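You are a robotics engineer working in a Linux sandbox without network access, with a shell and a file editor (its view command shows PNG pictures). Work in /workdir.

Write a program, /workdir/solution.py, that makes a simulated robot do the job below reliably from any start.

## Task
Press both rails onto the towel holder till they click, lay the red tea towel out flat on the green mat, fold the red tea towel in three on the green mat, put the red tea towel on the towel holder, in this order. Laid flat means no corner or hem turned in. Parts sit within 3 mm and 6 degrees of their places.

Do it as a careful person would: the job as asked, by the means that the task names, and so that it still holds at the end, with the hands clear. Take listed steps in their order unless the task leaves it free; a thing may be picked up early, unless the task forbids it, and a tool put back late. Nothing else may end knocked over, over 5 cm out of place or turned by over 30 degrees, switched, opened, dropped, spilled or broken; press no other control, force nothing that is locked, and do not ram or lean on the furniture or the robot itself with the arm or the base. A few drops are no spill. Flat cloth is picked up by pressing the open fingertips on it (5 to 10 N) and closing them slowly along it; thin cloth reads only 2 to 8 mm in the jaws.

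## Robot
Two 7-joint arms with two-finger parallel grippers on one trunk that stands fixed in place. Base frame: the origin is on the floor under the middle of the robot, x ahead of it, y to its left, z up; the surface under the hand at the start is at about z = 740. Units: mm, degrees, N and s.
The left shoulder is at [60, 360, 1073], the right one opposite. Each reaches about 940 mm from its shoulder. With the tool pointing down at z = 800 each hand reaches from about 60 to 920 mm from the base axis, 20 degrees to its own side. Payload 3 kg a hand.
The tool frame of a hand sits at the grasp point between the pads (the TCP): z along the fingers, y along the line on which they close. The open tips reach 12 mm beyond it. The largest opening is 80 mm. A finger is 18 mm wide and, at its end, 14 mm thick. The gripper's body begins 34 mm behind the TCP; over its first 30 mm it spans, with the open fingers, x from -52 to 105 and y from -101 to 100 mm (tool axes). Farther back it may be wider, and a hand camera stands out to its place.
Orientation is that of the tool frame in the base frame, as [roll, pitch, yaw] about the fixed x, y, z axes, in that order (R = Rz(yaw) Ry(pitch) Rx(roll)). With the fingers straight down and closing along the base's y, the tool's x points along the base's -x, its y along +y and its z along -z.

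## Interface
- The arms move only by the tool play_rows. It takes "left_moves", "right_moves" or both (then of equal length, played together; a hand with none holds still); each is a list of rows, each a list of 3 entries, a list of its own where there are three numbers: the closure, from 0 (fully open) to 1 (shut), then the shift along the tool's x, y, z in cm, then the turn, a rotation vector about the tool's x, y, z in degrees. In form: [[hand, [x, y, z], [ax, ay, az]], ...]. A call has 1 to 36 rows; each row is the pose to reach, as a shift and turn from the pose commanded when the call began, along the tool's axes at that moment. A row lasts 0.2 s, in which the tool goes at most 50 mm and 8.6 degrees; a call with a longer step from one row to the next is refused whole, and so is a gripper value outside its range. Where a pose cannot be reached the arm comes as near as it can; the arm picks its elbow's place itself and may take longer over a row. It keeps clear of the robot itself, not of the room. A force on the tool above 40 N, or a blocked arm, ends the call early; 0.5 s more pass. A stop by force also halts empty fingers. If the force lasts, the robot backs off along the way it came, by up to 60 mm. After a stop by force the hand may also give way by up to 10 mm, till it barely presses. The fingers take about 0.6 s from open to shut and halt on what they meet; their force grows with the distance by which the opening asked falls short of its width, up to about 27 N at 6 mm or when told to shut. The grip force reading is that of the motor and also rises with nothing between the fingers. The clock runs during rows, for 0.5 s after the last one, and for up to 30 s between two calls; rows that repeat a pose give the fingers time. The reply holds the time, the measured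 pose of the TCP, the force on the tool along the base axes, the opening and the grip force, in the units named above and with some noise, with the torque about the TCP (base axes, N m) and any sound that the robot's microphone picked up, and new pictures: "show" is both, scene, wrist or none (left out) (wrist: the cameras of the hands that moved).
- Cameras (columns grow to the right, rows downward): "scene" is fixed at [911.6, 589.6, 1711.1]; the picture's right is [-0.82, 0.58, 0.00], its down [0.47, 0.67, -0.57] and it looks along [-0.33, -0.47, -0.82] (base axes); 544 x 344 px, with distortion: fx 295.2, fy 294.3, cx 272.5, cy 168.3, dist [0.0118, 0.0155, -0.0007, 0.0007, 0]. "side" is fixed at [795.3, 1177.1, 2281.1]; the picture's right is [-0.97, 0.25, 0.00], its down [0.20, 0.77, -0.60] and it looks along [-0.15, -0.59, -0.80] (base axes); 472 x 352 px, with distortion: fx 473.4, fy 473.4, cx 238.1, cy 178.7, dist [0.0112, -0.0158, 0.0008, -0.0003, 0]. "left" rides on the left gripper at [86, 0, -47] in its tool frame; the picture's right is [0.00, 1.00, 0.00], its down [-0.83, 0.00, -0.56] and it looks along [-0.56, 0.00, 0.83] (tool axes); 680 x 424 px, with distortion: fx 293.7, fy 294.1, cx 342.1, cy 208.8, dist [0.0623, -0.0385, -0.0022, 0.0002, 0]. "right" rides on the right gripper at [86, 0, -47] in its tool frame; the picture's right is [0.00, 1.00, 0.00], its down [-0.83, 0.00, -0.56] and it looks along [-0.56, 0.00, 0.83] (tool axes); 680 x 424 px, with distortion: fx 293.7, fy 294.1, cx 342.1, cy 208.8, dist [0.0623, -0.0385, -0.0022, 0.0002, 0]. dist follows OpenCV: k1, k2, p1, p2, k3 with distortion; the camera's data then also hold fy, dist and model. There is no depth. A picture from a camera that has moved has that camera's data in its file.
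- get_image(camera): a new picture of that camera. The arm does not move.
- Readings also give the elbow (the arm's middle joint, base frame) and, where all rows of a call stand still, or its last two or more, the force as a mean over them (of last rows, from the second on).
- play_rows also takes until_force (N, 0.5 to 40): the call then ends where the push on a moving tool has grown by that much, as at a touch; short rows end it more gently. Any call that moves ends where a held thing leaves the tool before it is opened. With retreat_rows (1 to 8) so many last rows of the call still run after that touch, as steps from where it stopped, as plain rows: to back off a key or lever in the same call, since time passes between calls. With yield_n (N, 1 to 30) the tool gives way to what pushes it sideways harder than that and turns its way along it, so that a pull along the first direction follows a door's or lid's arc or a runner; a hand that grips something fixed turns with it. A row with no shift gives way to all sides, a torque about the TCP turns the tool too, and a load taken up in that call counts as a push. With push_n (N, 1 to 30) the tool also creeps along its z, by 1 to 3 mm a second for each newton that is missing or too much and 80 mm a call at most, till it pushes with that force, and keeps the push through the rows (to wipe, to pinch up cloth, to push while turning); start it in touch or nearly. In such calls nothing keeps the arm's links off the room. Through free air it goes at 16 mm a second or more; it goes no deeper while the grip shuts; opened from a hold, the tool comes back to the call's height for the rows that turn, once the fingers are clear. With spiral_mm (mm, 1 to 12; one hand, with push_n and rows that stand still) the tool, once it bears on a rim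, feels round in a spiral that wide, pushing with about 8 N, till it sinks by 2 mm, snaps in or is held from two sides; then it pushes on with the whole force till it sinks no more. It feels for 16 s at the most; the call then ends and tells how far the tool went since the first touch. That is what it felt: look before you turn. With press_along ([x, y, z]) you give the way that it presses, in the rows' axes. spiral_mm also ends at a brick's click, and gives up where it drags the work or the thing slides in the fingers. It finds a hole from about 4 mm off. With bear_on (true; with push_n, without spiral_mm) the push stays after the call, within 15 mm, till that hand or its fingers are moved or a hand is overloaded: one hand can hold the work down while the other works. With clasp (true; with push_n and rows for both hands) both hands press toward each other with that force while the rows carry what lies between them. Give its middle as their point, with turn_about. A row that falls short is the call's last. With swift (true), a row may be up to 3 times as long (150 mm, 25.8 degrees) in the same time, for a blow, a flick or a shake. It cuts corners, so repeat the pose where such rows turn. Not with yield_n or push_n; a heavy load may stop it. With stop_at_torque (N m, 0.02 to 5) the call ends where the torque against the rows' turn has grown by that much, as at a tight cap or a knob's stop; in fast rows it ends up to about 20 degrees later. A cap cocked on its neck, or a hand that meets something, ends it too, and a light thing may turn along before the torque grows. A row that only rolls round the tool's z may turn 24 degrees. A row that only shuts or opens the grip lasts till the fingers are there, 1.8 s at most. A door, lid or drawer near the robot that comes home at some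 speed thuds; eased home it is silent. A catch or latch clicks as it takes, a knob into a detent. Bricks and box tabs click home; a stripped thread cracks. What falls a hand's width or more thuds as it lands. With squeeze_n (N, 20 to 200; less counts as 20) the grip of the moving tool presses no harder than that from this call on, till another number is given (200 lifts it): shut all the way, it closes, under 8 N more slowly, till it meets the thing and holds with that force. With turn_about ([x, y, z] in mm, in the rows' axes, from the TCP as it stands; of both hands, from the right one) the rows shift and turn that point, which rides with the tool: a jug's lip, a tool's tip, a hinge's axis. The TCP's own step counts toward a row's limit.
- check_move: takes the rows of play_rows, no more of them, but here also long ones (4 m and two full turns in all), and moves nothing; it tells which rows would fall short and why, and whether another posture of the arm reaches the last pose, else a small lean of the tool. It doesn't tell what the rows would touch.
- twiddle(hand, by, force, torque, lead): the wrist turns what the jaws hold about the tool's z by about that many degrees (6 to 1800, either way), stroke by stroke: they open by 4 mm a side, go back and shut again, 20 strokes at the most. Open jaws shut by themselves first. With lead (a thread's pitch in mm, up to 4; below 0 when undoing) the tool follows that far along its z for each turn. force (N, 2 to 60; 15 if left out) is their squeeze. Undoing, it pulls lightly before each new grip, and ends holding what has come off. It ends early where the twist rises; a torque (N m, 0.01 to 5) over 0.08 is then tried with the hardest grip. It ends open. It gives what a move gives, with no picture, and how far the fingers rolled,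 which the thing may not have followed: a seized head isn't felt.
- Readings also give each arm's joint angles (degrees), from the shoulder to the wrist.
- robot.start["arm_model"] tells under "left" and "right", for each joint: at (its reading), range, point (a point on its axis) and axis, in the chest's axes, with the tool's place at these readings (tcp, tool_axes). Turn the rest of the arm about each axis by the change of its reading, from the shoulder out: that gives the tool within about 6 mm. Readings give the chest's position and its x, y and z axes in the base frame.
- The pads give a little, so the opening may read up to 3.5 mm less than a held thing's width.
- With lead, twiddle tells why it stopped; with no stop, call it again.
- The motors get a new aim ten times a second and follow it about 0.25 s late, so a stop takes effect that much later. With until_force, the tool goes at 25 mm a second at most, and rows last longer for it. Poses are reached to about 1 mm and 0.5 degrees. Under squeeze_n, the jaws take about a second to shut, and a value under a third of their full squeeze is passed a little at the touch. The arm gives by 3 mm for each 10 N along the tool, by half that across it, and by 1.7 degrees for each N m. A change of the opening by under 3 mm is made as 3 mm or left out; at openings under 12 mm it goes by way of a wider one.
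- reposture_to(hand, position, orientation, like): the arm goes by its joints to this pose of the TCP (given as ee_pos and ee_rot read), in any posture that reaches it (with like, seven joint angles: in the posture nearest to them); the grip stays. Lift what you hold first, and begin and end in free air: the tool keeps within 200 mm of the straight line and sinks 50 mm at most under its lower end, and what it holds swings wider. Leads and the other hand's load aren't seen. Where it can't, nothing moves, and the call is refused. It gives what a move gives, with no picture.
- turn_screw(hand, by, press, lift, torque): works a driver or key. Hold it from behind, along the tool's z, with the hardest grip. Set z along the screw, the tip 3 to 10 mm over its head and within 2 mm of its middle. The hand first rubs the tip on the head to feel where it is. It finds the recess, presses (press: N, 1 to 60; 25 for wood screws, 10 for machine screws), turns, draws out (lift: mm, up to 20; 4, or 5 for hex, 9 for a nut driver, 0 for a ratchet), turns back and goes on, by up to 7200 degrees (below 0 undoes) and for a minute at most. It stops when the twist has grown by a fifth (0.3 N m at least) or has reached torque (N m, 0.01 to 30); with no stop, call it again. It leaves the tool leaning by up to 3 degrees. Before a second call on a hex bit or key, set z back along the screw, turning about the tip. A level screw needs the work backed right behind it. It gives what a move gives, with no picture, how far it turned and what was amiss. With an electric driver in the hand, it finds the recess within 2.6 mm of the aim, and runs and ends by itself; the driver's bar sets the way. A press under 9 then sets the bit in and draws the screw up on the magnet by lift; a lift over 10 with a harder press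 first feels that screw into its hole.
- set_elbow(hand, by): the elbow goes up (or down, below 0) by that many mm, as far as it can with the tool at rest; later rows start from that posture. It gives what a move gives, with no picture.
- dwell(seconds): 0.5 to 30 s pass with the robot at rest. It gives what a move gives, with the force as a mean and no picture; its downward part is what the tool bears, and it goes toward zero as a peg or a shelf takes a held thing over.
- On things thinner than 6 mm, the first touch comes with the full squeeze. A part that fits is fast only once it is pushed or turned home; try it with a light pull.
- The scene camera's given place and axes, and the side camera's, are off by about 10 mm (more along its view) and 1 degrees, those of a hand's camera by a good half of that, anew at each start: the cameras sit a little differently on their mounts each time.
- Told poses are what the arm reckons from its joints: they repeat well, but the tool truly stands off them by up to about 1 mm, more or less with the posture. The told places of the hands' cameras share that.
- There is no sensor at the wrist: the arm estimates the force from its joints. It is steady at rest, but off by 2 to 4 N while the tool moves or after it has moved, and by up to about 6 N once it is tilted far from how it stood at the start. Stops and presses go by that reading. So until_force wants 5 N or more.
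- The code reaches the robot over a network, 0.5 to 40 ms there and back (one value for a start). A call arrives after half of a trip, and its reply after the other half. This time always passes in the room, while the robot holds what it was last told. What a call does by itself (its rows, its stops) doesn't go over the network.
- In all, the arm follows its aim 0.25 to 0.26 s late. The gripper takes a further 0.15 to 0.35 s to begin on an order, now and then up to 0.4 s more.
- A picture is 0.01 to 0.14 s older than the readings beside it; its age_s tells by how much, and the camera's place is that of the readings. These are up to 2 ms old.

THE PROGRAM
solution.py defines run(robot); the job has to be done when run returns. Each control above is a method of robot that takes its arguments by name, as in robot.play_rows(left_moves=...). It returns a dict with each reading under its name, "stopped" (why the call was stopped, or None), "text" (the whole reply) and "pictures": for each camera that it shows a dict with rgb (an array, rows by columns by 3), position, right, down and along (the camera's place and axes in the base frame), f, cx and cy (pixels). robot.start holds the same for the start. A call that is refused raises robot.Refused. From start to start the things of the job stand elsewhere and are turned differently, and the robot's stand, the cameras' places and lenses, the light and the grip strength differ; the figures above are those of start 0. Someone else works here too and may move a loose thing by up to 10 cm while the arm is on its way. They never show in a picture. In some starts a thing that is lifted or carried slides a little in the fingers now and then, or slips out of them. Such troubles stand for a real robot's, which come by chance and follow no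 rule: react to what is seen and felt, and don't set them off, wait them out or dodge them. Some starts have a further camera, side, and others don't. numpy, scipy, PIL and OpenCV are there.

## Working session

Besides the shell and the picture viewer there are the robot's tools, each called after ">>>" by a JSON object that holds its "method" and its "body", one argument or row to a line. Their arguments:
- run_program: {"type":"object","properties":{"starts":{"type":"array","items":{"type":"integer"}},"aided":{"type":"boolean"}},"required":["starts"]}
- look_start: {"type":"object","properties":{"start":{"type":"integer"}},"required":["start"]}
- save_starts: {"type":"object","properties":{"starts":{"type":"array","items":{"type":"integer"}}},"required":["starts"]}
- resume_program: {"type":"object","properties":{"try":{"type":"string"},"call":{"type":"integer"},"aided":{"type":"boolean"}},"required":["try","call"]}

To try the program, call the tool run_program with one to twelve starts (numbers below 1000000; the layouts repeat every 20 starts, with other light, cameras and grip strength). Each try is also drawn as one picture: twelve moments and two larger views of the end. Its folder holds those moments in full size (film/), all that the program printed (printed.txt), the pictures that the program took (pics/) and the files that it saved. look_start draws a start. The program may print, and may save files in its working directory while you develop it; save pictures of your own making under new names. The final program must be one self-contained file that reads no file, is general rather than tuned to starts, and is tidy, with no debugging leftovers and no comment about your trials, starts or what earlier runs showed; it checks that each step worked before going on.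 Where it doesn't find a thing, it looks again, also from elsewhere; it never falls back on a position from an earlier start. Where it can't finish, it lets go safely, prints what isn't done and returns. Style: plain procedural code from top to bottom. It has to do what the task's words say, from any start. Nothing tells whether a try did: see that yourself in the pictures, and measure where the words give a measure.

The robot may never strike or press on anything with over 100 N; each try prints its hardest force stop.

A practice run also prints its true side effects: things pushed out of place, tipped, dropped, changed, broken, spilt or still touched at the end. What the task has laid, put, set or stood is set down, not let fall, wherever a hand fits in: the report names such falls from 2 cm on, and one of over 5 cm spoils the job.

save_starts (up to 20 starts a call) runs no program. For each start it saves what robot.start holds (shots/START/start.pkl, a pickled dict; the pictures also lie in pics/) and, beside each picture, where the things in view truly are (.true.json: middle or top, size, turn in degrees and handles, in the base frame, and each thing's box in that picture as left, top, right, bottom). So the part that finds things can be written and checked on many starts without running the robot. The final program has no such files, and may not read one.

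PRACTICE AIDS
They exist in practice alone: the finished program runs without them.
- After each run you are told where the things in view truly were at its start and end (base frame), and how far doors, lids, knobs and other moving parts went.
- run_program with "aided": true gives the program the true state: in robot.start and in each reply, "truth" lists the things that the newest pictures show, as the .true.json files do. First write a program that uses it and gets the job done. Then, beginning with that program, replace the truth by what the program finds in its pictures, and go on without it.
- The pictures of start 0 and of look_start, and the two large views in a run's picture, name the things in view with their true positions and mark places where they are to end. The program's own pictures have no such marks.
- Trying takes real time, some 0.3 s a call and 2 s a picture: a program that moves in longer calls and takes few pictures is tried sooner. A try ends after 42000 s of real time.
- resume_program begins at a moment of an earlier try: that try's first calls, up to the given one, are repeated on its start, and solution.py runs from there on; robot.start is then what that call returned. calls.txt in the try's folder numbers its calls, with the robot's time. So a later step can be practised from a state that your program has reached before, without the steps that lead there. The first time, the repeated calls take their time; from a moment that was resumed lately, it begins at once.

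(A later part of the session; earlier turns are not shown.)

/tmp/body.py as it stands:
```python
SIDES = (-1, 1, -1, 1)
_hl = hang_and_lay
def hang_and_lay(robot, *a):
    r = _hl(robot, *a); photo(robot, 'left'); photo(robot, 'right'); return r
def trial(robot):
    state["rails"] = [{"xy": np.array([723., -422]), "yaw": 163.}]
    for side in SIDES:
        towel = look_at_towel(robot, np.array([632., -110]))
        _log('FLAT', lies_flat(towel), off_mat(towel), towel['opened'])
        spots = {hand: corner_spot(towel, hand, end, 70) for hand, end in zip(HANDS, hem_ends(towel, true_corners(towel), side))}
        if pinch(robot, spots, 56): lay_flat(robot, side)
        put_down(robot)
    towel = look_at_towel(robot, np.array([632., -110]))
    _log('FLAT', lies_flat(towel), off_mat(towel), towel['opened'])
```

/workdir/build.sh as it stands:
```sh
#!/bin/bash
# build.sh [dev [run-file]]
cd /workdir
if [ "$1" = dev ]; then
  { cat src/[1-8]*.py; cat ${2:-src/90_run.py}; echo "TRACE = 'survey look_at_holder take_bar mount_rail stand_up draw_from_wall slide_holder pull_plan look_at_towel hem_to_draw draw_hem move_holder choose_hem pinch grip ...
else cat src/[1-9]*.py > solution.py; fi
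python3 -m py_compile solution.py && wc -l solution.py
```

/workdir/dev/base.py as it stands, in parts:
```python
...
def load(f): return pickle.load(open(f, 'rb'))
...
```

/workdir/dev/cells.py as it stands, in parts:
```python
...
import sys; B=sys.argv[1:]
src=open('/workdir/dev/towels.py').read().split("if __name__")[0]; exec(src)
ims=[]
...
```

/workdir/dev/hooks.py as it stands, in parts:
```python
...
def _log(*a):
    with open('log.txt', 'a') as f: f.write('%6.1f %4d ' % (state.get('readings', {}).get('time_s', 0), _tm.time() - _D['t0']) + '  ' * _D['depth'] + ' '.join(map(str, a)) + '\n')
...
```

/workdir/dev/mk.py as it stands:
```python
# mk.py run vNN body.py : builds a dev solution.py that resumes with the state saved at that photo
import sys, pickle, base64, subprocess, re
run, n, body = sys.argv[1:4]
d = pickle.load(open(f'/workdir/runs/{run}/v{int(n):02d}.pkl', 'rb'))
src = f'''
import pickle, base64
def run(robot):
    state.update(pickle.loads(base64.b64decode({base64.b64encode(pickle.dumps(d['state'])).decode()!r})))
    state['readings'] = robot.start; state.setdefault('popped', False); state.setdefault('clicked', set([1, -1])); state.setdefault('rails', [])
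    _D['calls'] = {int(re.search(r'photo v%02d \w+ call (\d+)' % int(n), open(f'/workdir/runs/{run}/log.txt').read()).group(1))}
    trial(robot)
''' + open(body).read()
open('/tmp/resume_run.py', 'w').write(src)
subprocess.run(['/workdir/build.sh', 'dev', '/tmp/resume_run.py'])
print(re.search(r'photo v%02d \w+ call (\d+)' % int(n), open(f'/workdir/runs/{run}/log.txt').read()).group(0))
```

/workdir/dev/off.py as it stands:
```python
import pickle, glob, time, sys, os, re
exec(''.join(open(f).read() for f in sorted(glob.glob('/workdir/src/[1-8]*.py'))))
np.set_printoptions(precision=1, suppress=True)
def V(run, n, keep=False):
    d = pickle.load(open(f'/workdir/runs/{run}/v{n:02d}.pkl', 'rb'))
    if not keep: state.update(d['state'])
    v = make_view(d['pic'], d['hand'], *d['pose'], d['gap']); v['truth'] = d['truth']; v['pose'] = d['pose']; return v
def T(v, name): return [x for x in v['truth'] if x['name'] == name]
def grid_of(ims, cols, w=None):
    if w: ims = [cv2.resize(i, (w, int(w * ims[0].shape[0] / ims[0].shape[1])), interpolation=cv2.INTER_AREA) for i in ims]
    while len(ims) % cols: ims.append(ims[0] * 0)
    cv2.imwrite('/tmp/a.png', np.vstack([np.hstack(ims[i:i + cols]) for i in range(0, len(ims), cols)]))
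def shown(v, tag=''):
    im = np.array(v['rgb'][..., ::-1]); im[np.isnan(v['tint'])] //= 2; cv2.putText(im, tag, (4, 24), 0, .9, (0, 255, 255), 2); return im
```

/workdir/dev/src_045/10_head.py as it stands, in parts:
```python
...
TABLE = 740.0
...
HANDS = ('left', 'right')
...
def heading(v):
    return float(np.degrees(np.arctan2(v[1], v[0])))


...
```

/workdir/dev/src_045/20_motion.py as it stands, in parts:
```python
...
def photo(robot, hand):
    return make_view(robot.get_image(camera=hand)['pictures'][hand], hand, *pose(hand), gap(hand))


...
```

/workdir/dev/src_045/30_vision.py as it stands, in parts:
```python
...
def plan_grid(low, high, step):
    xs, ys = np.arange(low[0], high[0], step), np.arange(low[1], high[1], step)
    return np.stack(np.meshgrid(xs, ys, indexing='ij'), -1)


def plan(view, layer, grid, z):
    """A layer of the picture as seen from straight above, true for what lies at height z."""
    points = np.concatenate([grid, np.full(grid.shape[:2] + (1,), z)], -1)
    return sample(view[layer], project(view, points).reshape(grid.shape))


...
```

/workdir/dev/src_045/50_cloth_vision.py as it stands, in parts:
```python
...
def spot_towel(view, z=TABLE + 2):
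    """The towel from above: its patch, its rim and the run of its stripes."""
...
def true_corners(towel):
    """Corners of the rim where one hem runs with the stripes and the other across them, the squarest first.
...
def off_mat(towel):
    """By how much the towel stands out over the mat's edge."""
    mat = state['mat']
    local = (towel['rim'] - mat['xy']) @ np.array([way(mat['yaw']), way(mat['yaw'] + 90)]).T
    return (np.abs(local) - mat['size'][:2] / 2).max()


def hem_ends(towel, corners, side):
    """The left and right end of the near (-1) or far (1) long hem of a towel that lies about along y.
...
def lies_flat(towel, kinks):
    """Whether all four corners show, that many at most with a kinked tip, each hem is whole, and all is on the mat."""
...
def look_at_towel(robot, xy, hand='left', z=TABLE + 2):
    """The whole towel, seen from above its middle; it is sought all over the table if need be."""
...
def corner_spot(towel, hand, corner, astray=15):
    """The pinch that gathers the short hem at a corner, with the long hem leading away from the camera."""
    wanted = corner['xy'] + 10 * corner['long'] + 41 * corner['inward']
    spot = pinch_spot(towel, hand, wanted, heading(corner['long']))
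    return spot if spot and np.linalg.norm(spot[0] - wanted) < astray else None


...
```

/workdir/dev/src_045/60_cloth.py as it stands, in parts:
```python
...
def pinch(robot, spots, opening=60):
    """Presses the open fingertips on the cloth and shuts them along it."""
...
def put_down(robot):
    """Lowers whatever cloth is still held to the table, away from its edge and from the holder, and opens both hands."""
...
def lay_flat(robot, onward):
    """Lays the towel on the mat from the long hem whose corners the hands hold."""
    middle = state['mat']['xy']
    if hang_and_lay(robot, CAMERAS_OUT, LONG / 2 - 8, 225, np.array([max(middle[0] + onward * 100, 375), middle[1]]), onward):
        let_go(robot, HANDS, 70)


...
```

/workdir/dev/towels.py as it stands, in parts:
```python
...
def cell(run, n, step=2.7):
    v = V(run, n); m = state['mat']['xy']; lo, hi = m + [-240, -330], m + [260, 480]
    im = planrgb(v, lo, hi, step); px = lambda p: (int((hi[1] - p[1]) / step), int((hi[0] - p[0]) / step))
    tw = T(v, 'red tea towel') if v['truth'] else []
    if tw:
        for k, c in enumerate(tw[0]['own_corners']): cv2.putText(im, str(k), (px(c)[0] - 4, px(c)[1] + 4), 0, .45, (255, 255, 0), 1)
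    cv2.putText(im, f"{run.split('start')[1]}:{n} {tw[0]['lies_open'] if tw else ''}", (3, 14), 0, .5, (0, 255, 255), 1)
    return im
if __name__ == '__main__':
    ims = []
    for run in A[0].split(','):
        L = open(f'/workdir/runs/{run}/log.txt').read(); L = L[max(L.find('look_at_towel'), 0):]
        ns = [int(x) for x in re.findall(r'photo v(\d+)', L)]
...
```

View /tmp/a.png

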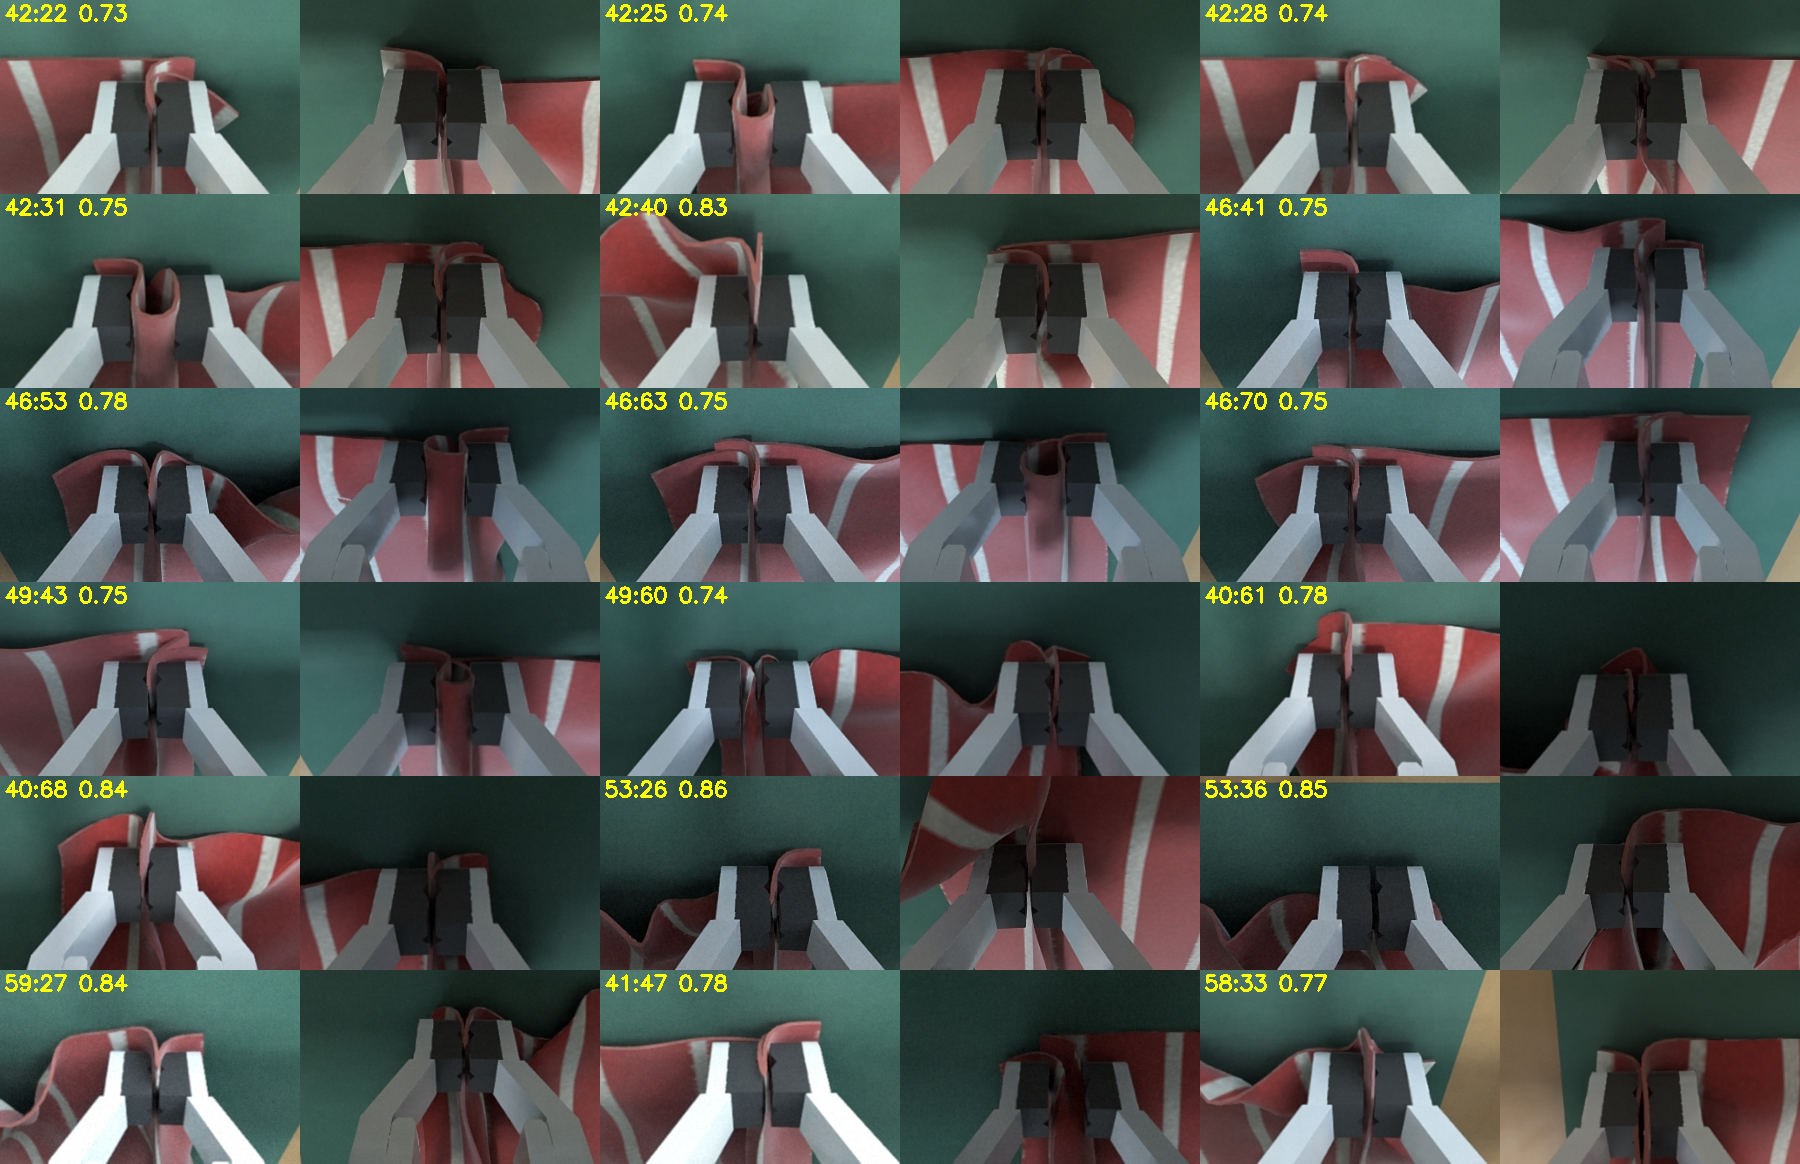

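```bash
cd /workdir; cat > dev/body_lay.py <<'E'
def trial(robot):
    global LANDING
    towel = look_at_towel(robot, np.array([632., -110]))
    for side, h in ((1, 62), (-1, 62), (1, 46), (-1, 46), (1, 80), (-1, 80)):
        LANDING = [(-40, h + 22), (-15, h + 5), (0, h), (0, h)]
        spots = {hand: corner_spot(towel, hand, end, 70) for hand, end in zip(HANDS, hem_ends(towel, true_corners(towel), side))}
        if pinch(robot, spots, 56): lay_flat(robot, side)
        put_down(robot)
        towel = look_at_towel(robot, np.array([632., -110]))
        _log('FLAT', h, lies_flat(towel, 0), off_mat(towel), towel['opened'], len(true_corners(towel)))
E
cat > dev/lays.py <<'E'
exec(open('/workdir/dev/off.py').read())
run=sys.argv[1]; rows=[]
for k in range((len(glob.glob(f'/workdir/runs/{run}/v*.pkl'))-1)//3):
    a,b,c=(np.array(V(run,2+3*k+j)['rgb'][...,::-1]) for j in range(3))
    rows.append(np.hstack([a[170:424,220:460],b[170:424,220:460],c[0:254,130:550]]))
grid_of(rows,2)
E
python3 dev/mk.py 016_start14 04 dev/body_lay.py
```

```text
1541 solution.py
photo v04 left call 115
```

>>> {"method": "resume_program", "body": {
  "try": "016_start14",
  "call": 115,
  "aided": true
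}}

```text
start 14: the program ran to its end; ended at 425 s after 83 calls; force stops 0; side effects: none; picture: runs/046_start14/film.png
truly, at the start (base frame, mm): towel holder middle [693.0, -396.0, 754.0], turned -107.0 degrees; side rail middle [682.0, -431.0, 778.0], turned -107.0 degrees; side rail middle [703.0, -362.0, 778.0], turned -107.0 degrees; red tea towel middle [539.0, 270.0, 762.0], its own corners [[579.0, 259.0, 742.0], [608.0, 164.0, 769.0], [431.0, 311.0, 743.0], [599.0, 388.0, 751.0]], 24% lying open; green mat top [620.0, -105.0, 740.0], turned -90.0 degrees; towel holder top [693.0, -396.0, 754.0], turned -107.0 degrees
truly, at the end (base frame, mm): towel holder middle [694.0, -518.0, 754.0], turned -107.0 degrees; side rail middle [665.0, -614.0, 778.0], turned -107.0 degrees; side rail middle [723.0, -422.0, 778.0], turned -107.0 degrees; red tea towel middle [576.0, -106.0, 743.0], its own corners [[688.0, 121.0, 746.0], [520.0, 96.0, 741.0], [492.0, -335.0, 741.0], [715.0, -315.0, 741.0]], 85% lying open; green mat top [620.0, -105.0, 740.0], turned -90.0 degrees; towel holder top [694.0, -518.0, 754.0], turned -107.0 degrees
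```

```bash
cd /workdir; grep -E 'FLAT|DRAW|!|photo|Error' runs/046_start14/log.txt | cut -c1-200; python3 dev/lays.py 046_start14
```

```text
 255.0    4   photo v01 left call 117 0.98 [[763, 105, 741], [493, 92, 741], [510, -350, 741], [783, -335, 744]]
 267.5   81   ! call 120 {'push_n': 8} l [718.0, 87.8, 753.9] F[0.3, -0.2, 7.9] w5.5 r [736.7, -324.3, 756.1] F[-1.1, -2.1, 9.2] w8.5 miss 2  []
 268.6   92   ! call 121 {} l [716.6, 88.6, 760.3] F[1.1, -0.8, -1.4] w2.5 r [736.8, -324.8, 763.6] F[0.8, -2.4, 0.0] w2.0 miss 6 stopped in row 2 (right hand): the held thing left the tool; the comma
 273.4  130       ! call 123 {'until_force': 5} l [464.5, 109.1, 1019.7] F[0.9, -3.1, -1.8] w2.5 r [465.4, -319.9, 1019.9] F[1.2, 2.0, -0.1] w2.0 miss 3 stopped in row 3 (right hand): the force on the
 276.4  152   photo v02 left call 125 0.77 [[737, 121, 793], [530, 123, 741], [525, -320, 741], [738, -312, 749]]
 276.4  154   photo v03 right call 126 0.77 [[737, 121, 793], [530, 123, 741], [525, -320, 741], [737, -312, 749]]
 282.7  177   photo v04 left call 130 0.77 [[763, 100, 742], [530, 123, 741], [528, -319, 741], [735, -311, 744]]
 282.7  177 FLAT 62 False -17.582643375574378 0.7138392857142857 3
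 294.5  258   ! call 133 {'push_n': 8} l [575.2, 109.2, 753.9] F[1.6, 0.4, 6.7] w5.0 r [568.3, -302.5, 756.1] F[-0.6, -1.2, 9.0] w2.8 miss 2  []
 303.6  356   photo v05 left call 138 0.75 [[706, 129, 741], [517, 114, 757], [524, -326, 769], [725, -309, 744]]
 303.6  358   photo v06 right call 139 0.75 [[706, 129, 741], [517, 114, 757], [524, -326, 769], [725, -309, 744]]
 311.5  394   ! elbow right [398.2, -369.2, 1059.7] [-15.0, -521.9, 1347.0] [-29.9, -411.0, 1382.9]
 311.5  395   photo v07 left call 144 0.84 [[698, 125, 741], [510, 93, 741], [495, -333, 741], [728, -313, 744]]
 311.5  395 FLAT 62 False -21.434436796807546 0.7915357142857142 3
 323.3  475   ! call 147 {'push_n': 8} l [653.5, 93.9, 754.1] F[0.5, -2.3, 7.3] w2.5 r [684.7, -303.3, 756.2] F[-1.0, -1.0, 8.9] w7.5 miss 2  []
 329.3  536       ! call 150 {'until_force': 5} l [465.1, 104.4, 1020.6] F[-0.7, -2.6, -1.2] w2.5 r [465.0, -313.0, 1019.8] F[0.0, 2.9, 0.0] w2.2 miss 9 stopped in row 4 (right hand): the force on the
 332.5  570   photo v08 left call 152 0.77 [[736, 117, 765], [524, 119, 741], [520, -317, 741], [699, -306, 741]]
 332.5  571   photo v09 right call 153 0.77 [[736, 117, 765], [524, 119, 741], [520, -317, 741], [699, -306, 741]]
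 341.0  605   ! elbow right [401.3, -371.1, 1059.7] [28.0, -121.9, 1295.0] [-26.1, -340.2, 1386.8]
 341.0  606   photo v10 left call 158 0.84 [[738, 126, 741], [523, 120, 741], [524, -316, 741], [723, -307, 741]]
 341.0  606 FLAT 46 False -3.388400953015207 0.7957142857142857 3
 352.9  686   ! call 161 {'push_n': 8} l [567.4, 109.1, 754.1] F[1.4, 0.2, 8.2] w4.5 r [564.5, -301.0, 756.4] F[-0.3, -0.5, 8.6] w5.0 miss 2  []
 361.7  774   photo v11 left call 166 0.78 [[714, 127, 741], [515, 116, 743], [507, -325, 757], [731, -309, 741]]
 361.7  776   photo v12 right call 167 0.78 [[714, 127, 741], [516, 116, 743], [507, -325, 757], [731, -309, 741]]
 368.9  816   photo v13 left call 171 0.86 [[707, 126, 741], [501, 101, 741], [494, -324, 741], [733, -311, 741]]
 368.9  816 FLAT 46 False -24.394632855276654 0.7922142857142858 2
 380.6  893   ! call 174 {'push_n': 8} l [666.8, 97.7, 753.9] F[-1.0, 1.1, 7.1] w2.5 r [686.5, -301.1, 756.0] F[-1.5, -1.3, 10.5] w2.5 miss 2  []
 386.1  950       ! call 177 {'until_force': 5} l [465.2, 102.7, 1020.6] F[-1.2, -1.4, -0.1] w2.5 r [464.4, -312.6, 1019.5] F[0.2, 0.9, -0.4] w2.5 miss 10 stopped in row 4 (left hand): the force on th
 388.8  982   photo v14 left call 179 0.7 [[737, 115, 804], [545, 119, 741], [540, -318, 741], [715, -305, 770]]
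 388.8  983   photo v15 right call 180 0.7 [[737, 115, 804], [545, 119, 741], [540, -318, 741], [715, -305, 770]]
 395.6 1018   photo v16 left call 184 0.81 [[751, 119, 741], [546, 118, 741], [541, -319, 741], [730, -312, 741]]
 395.6 1018 FLAT 80 False -21.127230787914385 0.7883928571428571 4
 407.4 1091   ! call 187 {'push_n': 8} l [591.6, 107.2, 754.0] F[-0.9, 1.3, 8.5] w2.8 r [582.7, -302.3, 756.0] F[2.3, 1.0, 8.2] w3.2 miss 2  []
 413.8 1145       ! call 190 {'until_force': 5} l [774.4, 108.4, 1019.2] F[-0.1, -2.5, -0.3] w2.5 r [775.0, -317.7, 1019.8] F[-0.2, 2.1, 1.2] w2.5 miss 4 stopped in row 4 (right hand): the force on th
 417.4 1175   photo v17 left call 192 0.73 [[696, 124, 746], [518, 111, 777], [516, -321, 785], [714, -311, 741]]
 417.4 1176   photo v18 right call 193 0.73 [[696, 124, 746], [518, 111, 777], [517, -321, 785], [714, -311, 741]]
 425.1 1199   ! elbow right [400.2, -369.8, 1061.1] [-12.0, -519.0, 1349.0] [-24.0, -445.2, 1377.1]
 425.1 1200   photo v19 left call 198 0.85 [[688, 121, 746], [520, 96, 741], [492, -335, 741], [715, -315, 741]]
 425.1 1200 FLAT 80 False -20.659456212790303 0.8063392857142857 4
```

View /tmp/a.png

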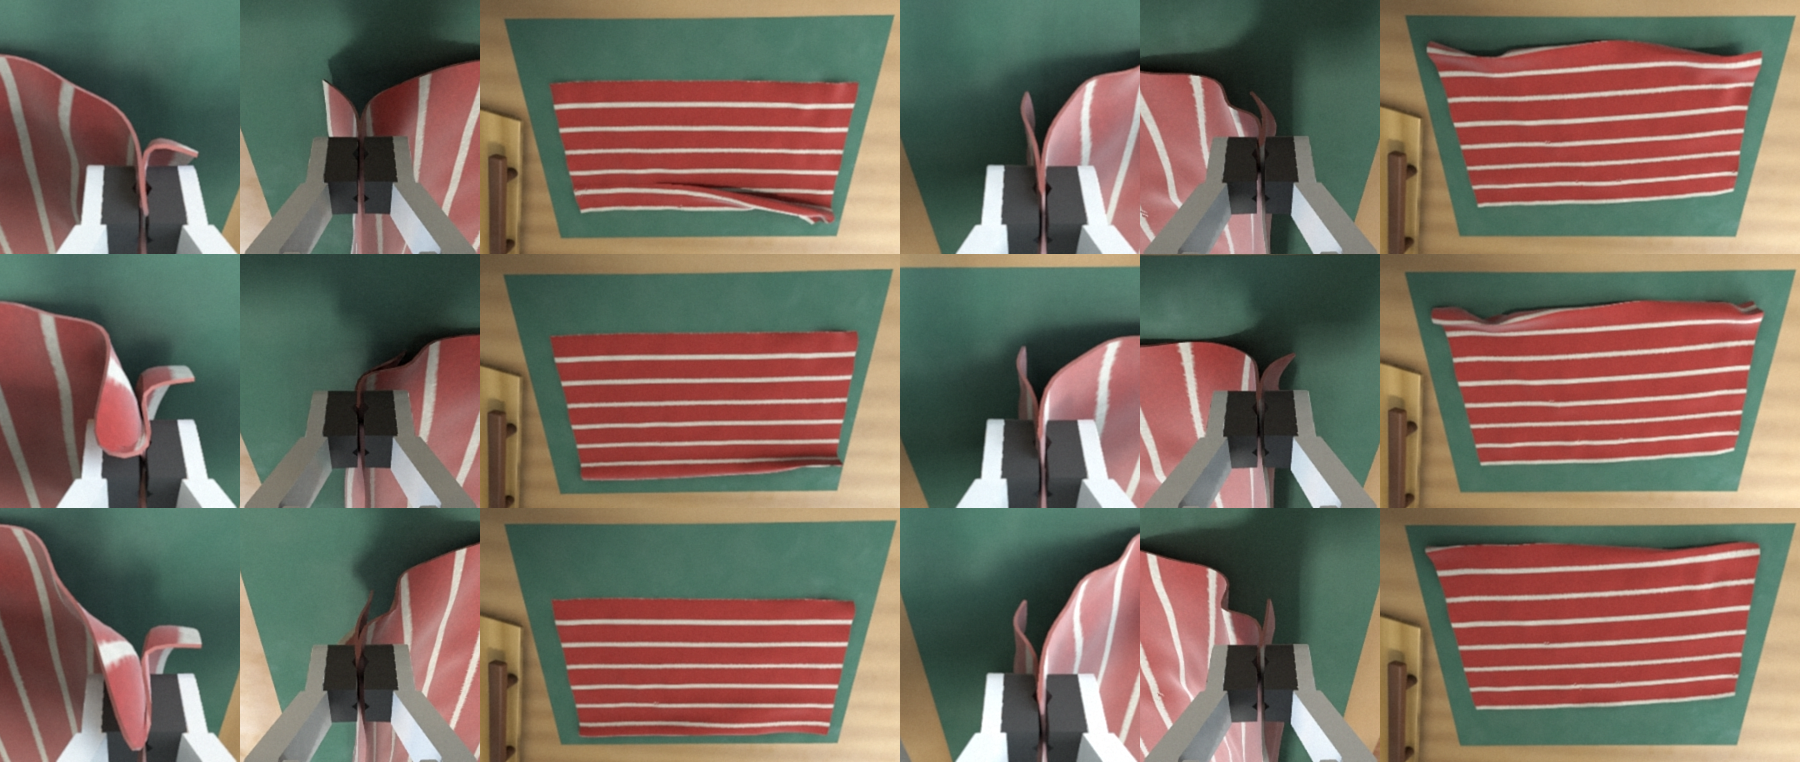

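```bash
cd /workdir; cat > dev/body_lay.py <<'E'
_hang = hang
def hang(robot, *a):
    r = _hang(robot, *a); photo(robot, 'left'); photo(robot, 'right'); return r
def trial(robot):
    global LANDING
    towel = look_at_towel(robot, np.array([632., -110]))
    for side, d, w, h in ((1, 20, 50, 26), (-1, 20, 50, 26), (1, 27, 46, 34), (-1, 27, 46, 34), (1, 33, 52, 42), (-1, 33, 52, 42)):
        LANDING = [(-30, h + 18), (-5, h + 4), (8, h), (8, h - 3), (4, (h + 12) / 2), (0, 15)]
        spots = {hand: (end['xy'] + 10 * end['long'] + d * end['inward'], heading(end['long'])) for hand, end in zip(HANDS, hem_ends(towel, true_corners(towel), side))}
        if pinch(robot, spots, w): lay_flat(robot, side)
        else: [photo(robot, 'left') for _ in range(4)]
        put_down(robot)
        towel = look_at_towel(robot, np.array([632., -110]))
        _log('FLAT', d, lies_flat(towel, 0), off_mat(towel), towel['opened'], len(true_corners(towel)))
E
cat > dev/lays.py <<'E'
exec(open('/workdir/dev/off.py').read())
run=sys.argv[1]; rows=[]
for k in range((len(glob.glob(f'/workdir/runs/{run}/v*.pkl'))-1)//5):
    P=[np.array(V(run,2+5*k+j)['rgb'][...,::-1]) for j in range(5)]
    rows.append(np.hstack([a[170:424,220:460] for a in P[:4]]+[P[4][0:254,130:550]]))
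grid_of(rows,1)
E
python3 dev/mk.py 016_start14 04 dev/body_lay.py
```

```text
1545 solution.py
photo v04 left call 115
```

>>> {"method": "resume_program", "body": {
  "try": "016_start14",
  "call": 115,
  "aided": true
}}

```text
start 14: the program ran to its end; ended at 435 s after 92 calls; force stops 0; side effects: none; picture: runs/047_start14/film.png
truly, at the start (base frame, mm): towel holder middle [693.0, -396.0, 754.0], turned -107.0 degrees; side rail middle [682.0, -431.0, 778.0], turned -107.0 degrees; side rail middle [703.0, -362.0, 778.0], turned -107.0 degrees; red tea towel middle [539.0, 270.0, 762.0], its own corners [[579.0, 259.0, 742.0], [608.0, 164.0, 769.0], [431.0, 311.0, 743.0], [599.0, 388.0, 751.0]], 24% lying open; green mat top [620.0, -105.0, 740.0], turned -90.0 degrees; towel holder top [693.0, -396.0, 754.0], turned -107.0 degrees
truly, at the end (base frame, mm): towel holder middle [694.0, -518.0, 754.0], turned -107.0 degrees; side rail middle [665.0, -614.0, 778.0], turned -107.0 degrees; side rail middle [723.0, -422.0, 778.0], turned -107.0 degrees; red tea towel middle [582.0, -108.0, 745.0], its own corners [[656.0, 117.0, 741.0], [543.0, 106.0, 741.0], [483.0, -333.0, 741.0], [659.0, -324.0, 741.0]], 68% lying open; green mat top [620.0, -105.0, 740.0], turned -90.0 degrees; towel holder top [694.0, -518.0, 754.0], turned -107.0 degrees
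```

```bash
cd /workdir; grep -E 'FLAT|DRAW|push_n|photo|Error|left the' runs/047_start14/log.txt | cut -c1-170; python3 dev/lays.py 047_start14
```

```text
 255.0    4   photo v01 left call 117 0.98 [[763, 105, 741], [493, 92, 741], [510, -350, 741], [783, -335, 744]]
 266.9   62   ! call 120 {'push_n': 8} l [738.3, 87.0, 753.7] F[-2.5, 0.9, 8.4] w3.0 r [758.6, -323.1, 756.1] F[0.8, -0.8, 9.7] w4.0 miss 2  []
 273.5  108       photo v02 left call 124 0.1 [[474, 123, 993], [464, 123, 782], [468, -315, 775], [465, -324, 1009]]
 273.5  110       photo v03 right call 125 0.1 [[474, 123, 993], [466, 123, 781], [468, -314, 775], [465, -324, 1009]]
 277.7  152   photo v04 left call 127 0.84 [[720, 106, 741], [504, 111, 741], [510, -333, 741], [722, -325, 749]]
 277.7  154   photo v05 right call 128 0.84 [[720, 106, 741], [504, 111, 741], [510, -333, 741], [722, -325, 749]]
 284.6  190   photo v06 left call 132 0.82 [[687, 111, 741], [504, 111, 741], [509, -332, 741], [732, -323, 744]]
 284.6  191 FLAT 20 False -26.957737197824684 0.7720714285714285 3
 296.3  275   ! call 135 {'push_n': 8} l [527.2, 98.8, 753.8] F[-1.0, 0.4, 7.8] w3.0 r [528.2, -315.7, 756.3] F[-1.1, -1.2, 11.0] w2.5 miss 1  []
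 301.9  340       photo v07 left call 139 0.1 [[753, 113, 768], [774, 119, 1006], [775, -328, 1000], [773, -320, 775]]
 301.9  342       photo v08 right call 140 0.08 [[759, 114, 768], [774, 119, 1006], [775, -328, 1000], [777, -320, 775]]
 306.2  388   photo v09 left call 142 0.8 [[716, 117, 741], [520, 118, 743], [520, -334, 741], [715, -323, 741]]
 306.2  389   photo v10 right call 143 0.8 [[716, 117, 741], [520, 118, 743], [520, -334, 741], [715, -323, 741]]
 313.7  427   photo v11 left call 147 0.88 [[715, 115, 741], [491, 105, 741], [506, -339, 741], [715, -324, 741]]
 313.7  427 FLAT 20 False -19.82736083745536 0.8335357142857143 4
 326.8  495   ! call 150 {'push_n': 8} l [697.7, 108.5, 754.7] F[1.7, -0.7, 7.6] w2.5 r [700.7, -312.3, 757.0] F[1.9, -1.8, 9.3] w2.8 miss 2  []
 332.3  536       photo v12 left call 154 0.08 [[467, 118, 974], [473, 111, 804], [462, -331, 804], [464, -318, 973]]
 332.3  538       photo v13 right call 155 0.08 [[467, 118, 974], [473, 111, 804], [461, -331, 804], [465, -319, 974]]
 336.6  571   photo v14 left call 157 0.78 [[718, 117, 741], [527, 111, 741], [524, -332, 741], [717, -329, 740]]
 336.6  572   photo v15 right call 158 0.78 [[718, 117, 741], [527, 111, 741], [524, -332, 741], [717, -329, 740]]
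 347.9  628   photo v16 left call 162 0.84 [[720, 116, 741], [526, 109, 741], [525, -332, 741], [749, -325, 741]]
 347.9  628 FLAT 27 False -25.059675296762947 0.8062857142857143 3
 359.7  694   ! call 165 {'push_n': 8} l [557.1, 98.1, 753.8] F[-0.7, 1.0, 7.7] w3.0 r [553.6, -320.3, 756.0] F[0.3, 0.7, 9.5] w2.5 miss 2  []
 365.1  746       photo v17 left call 169 0.09 [[760, 116, 786], [775, 117, 990], [768, -322, 987], [762, -319, 789]]
 365.1  748       photo v18 right call 170 0.08 [[763, 116, 786], [775, 117, 990], [769, -322, 987], [764, -318, 789]]
 369.3  789   photo v19 left call 172 0.75 [[693, 116, 741], [508, 108, 741], [505, -326, 741], [697, -325, 741]]
 369.3  790   photo v20 right call 173 0.75 [[693, 116, 741], [508, 108, 741], [506, -326, 741], [697, -325, 741]]
 376.7  823   photo v21 left call 177 0.8 [[693, 116, 741], [475, 106, 741], [477, -312, 741], [697, -324, 741]]
 376.7  823 FLAT 27 False -25.800066188013858 0.7358571428571429 1
 388.6  891   ! call 180 {'push_n': 8} l [676.2, 113.5, 754.4] F[1.0, 2.0, 7.9] w2.2 r [679.6, -317.2, 756.8] F[-0.8, -2.1, 9.5] w4.5 miss 2  []
 394.5  947       photo v22 left call 184 0.13 [[468, 116, 976], [463, 110, 799], [471, -330, 801], [475, -324, 983]]
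 394.5  949       photo v23 right call 185 0.13 [[468, 116, 975], [463, 110, 799], [472, -330, 801], [474, -324, 983]]
 398.6  979   photo v24 left call 187 0.73 [[721, 115, 741], [563, 112, 741], [565, -331, 741], [723, -330, 741]]
 398.6  980   photo v25 right call 188 0.73 [[721, 115, 741], [563, 112, 741], [565, -331, 741], [723, -330, 741]]
 406.0 1010   photo v26 left call 192 0.76 [[725, 115, 741], [564, 110, 741], [565, -331, 741], [748, -330, 741]]
 406.0 1010 FLAT 33 False -22.687630634351166 0.7257857142857143 3
 418.5 1092   ! call 195 {'push_n': 8} l [583.6, 99.9, 754.6] F[-0.4, 1.4, 7.9] w6.0 r [583.9, -325.0, 756.8] F[0.4, -0.8, 9.2] w3.8 miss 1  []
 424.4 1148       photo v27 left call 199 0.13 [[794, 121, 819], [782, 118, 958], [773, -329, 975], [758, -316, 824]]
 424.4 1149       photo v28 right call 200 0.13 [[790, 121, 819], [782, 118, 958], [774, -329, 975], [759, -316, 825]]
 428.5 1179   photo v29 left call 202 0.63 [[656, 119, 741], [540, 113, 741], [518, -331, 740], [659, -322, 741]]
 428.5 1180   photo v30 right call 203 0.64 [[656, 119, 741], [540, 113, 741], [518, -331, 741], [659, -322, 741]]
 435.1 1205   photo v31 left call 207 0.68 [[656, 117, 741], [543, 106, 741], [483, -333, 741], [659, -324, 741]]
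 435.1 1205 FLAT 33 False -17.20770003820951 0.647875 3
```

View /tmp/a.png

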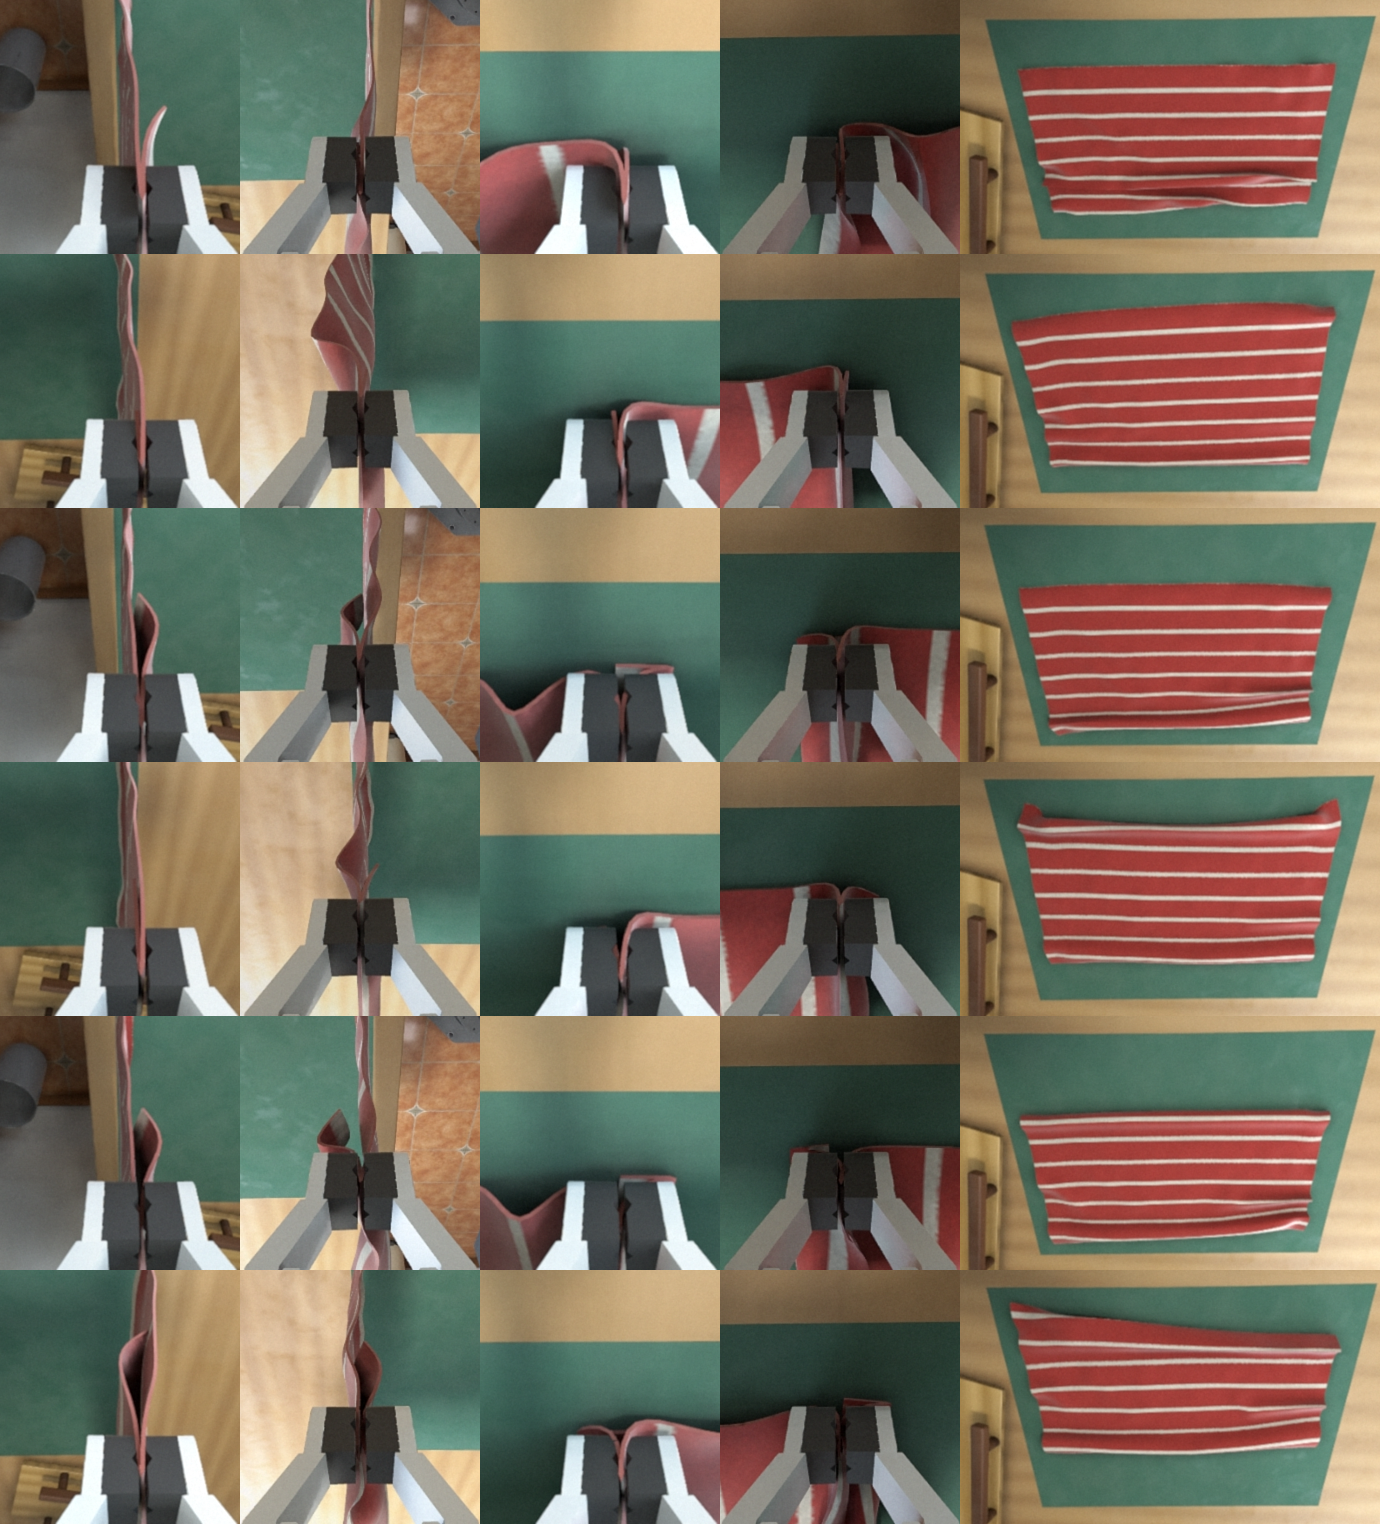

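```bash
cd /workdir; cat > dev/corpus.py <<'E'
exec(open('/workdir/dev/off.py').read())
src=open('/workdir/dev/towels.py').read().split("if __name__")[0]
D=[]
for f in sorted(glob.glob('/workdir/runs/045_*/v*.pkl'))+sorted(glob.glob('/workdir/runs/020_*/v*.pkl')):
    run,n=f.split('/')[-2],int(re.search(r'v(\d+)\.pkl',f).group(1))
    d=pickle.load(open(f,'rb'))
    if 'mat' not in d['state'] or d['pose'][0][2]<950 or not d['truth']: continue
    tt=[x for x in d['truth'] if x['name']=='red tea towel']
    if not tt or 'own_corners' not in tt[0] or not 0.2<tt[0].get('lies_open',0)<0.7: continue
    L=open(f'/workdir/runs/{run}/log.txt').read()
    if L.find('look_at_towel')>L.find('photo v%02d '%n) or L.find('look_at_towel')<0: continue
    v=V(run,n); t=spot_towel(v)
    if not t or t['opened']<0.15: continue
    C=np.array(tt[0]['own_corners'])
    if D and D[-1][0]==run and np.abs(D[-1][2]-C).max()<4: D.pop()
    D.append((run,n,C,tt[0]['lies_open']))
pickle.dump(D,open('/tmp/corpus.pkl','wb')); print(len(D))
E
python3 dev/corpus.py; cat > /tmp/z.py <<'E'
exec(open('/workdir/dev/off.py').read())
import random
R=[]
for run,n,C,op in pickle.load(open('/tmp/corpus.pkl','rb')):
    v=V(run,n); t=spot_towel(v); v['f32']=np.asarray(v['rgb'],np.float32)
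    for c in true_corners(t):
        dist=np.sort(np.linalg.norm(C[:,:2]-c['xy'],axis=1))
        g=plan_grid((-30,-30),(120,120),1.0); G=c['xy']+g[...,:1]*c['inward']+g[...,1:]*c['long']
        im=np.clip(np.nan_to_num(plan(v,'f32',G,TABLE+2))[...,::-1]*1.2,0,255).astype(np.uint8)
        R.append((dist[0]<16, dist[1]>70, c['misfit'], im, run, n))
pickle.dump(R,open('/tmp/corners.pkl','wb'))
print(len(R),sum(r[0] for r in R),sum(r[0] and r[1] for r in R))
random.seed(1); random.shuffle(R)
def tag(r):
    im=r[3].copy(); cv2.putText(im,'%d'%r[2],(2,14),0,.5,(0,255,255),1); return im
grid_of([tag(r) for r in R if r[0] and r[1]][:36]+[tag(r) for r in R if not r[0]][:60],12)
for lab in (True,False): print(lab,np.percentile([r[2] for r in R if r[0]==lab],[10,25,50,75,90]))
E
python3 /tmp/z.py
```

```text
385
584 359 327
True [ 2.2  3.6  6.8 13.2 21.7]
False [ 6.3 11.3 16.9 21.7 26.1]
```

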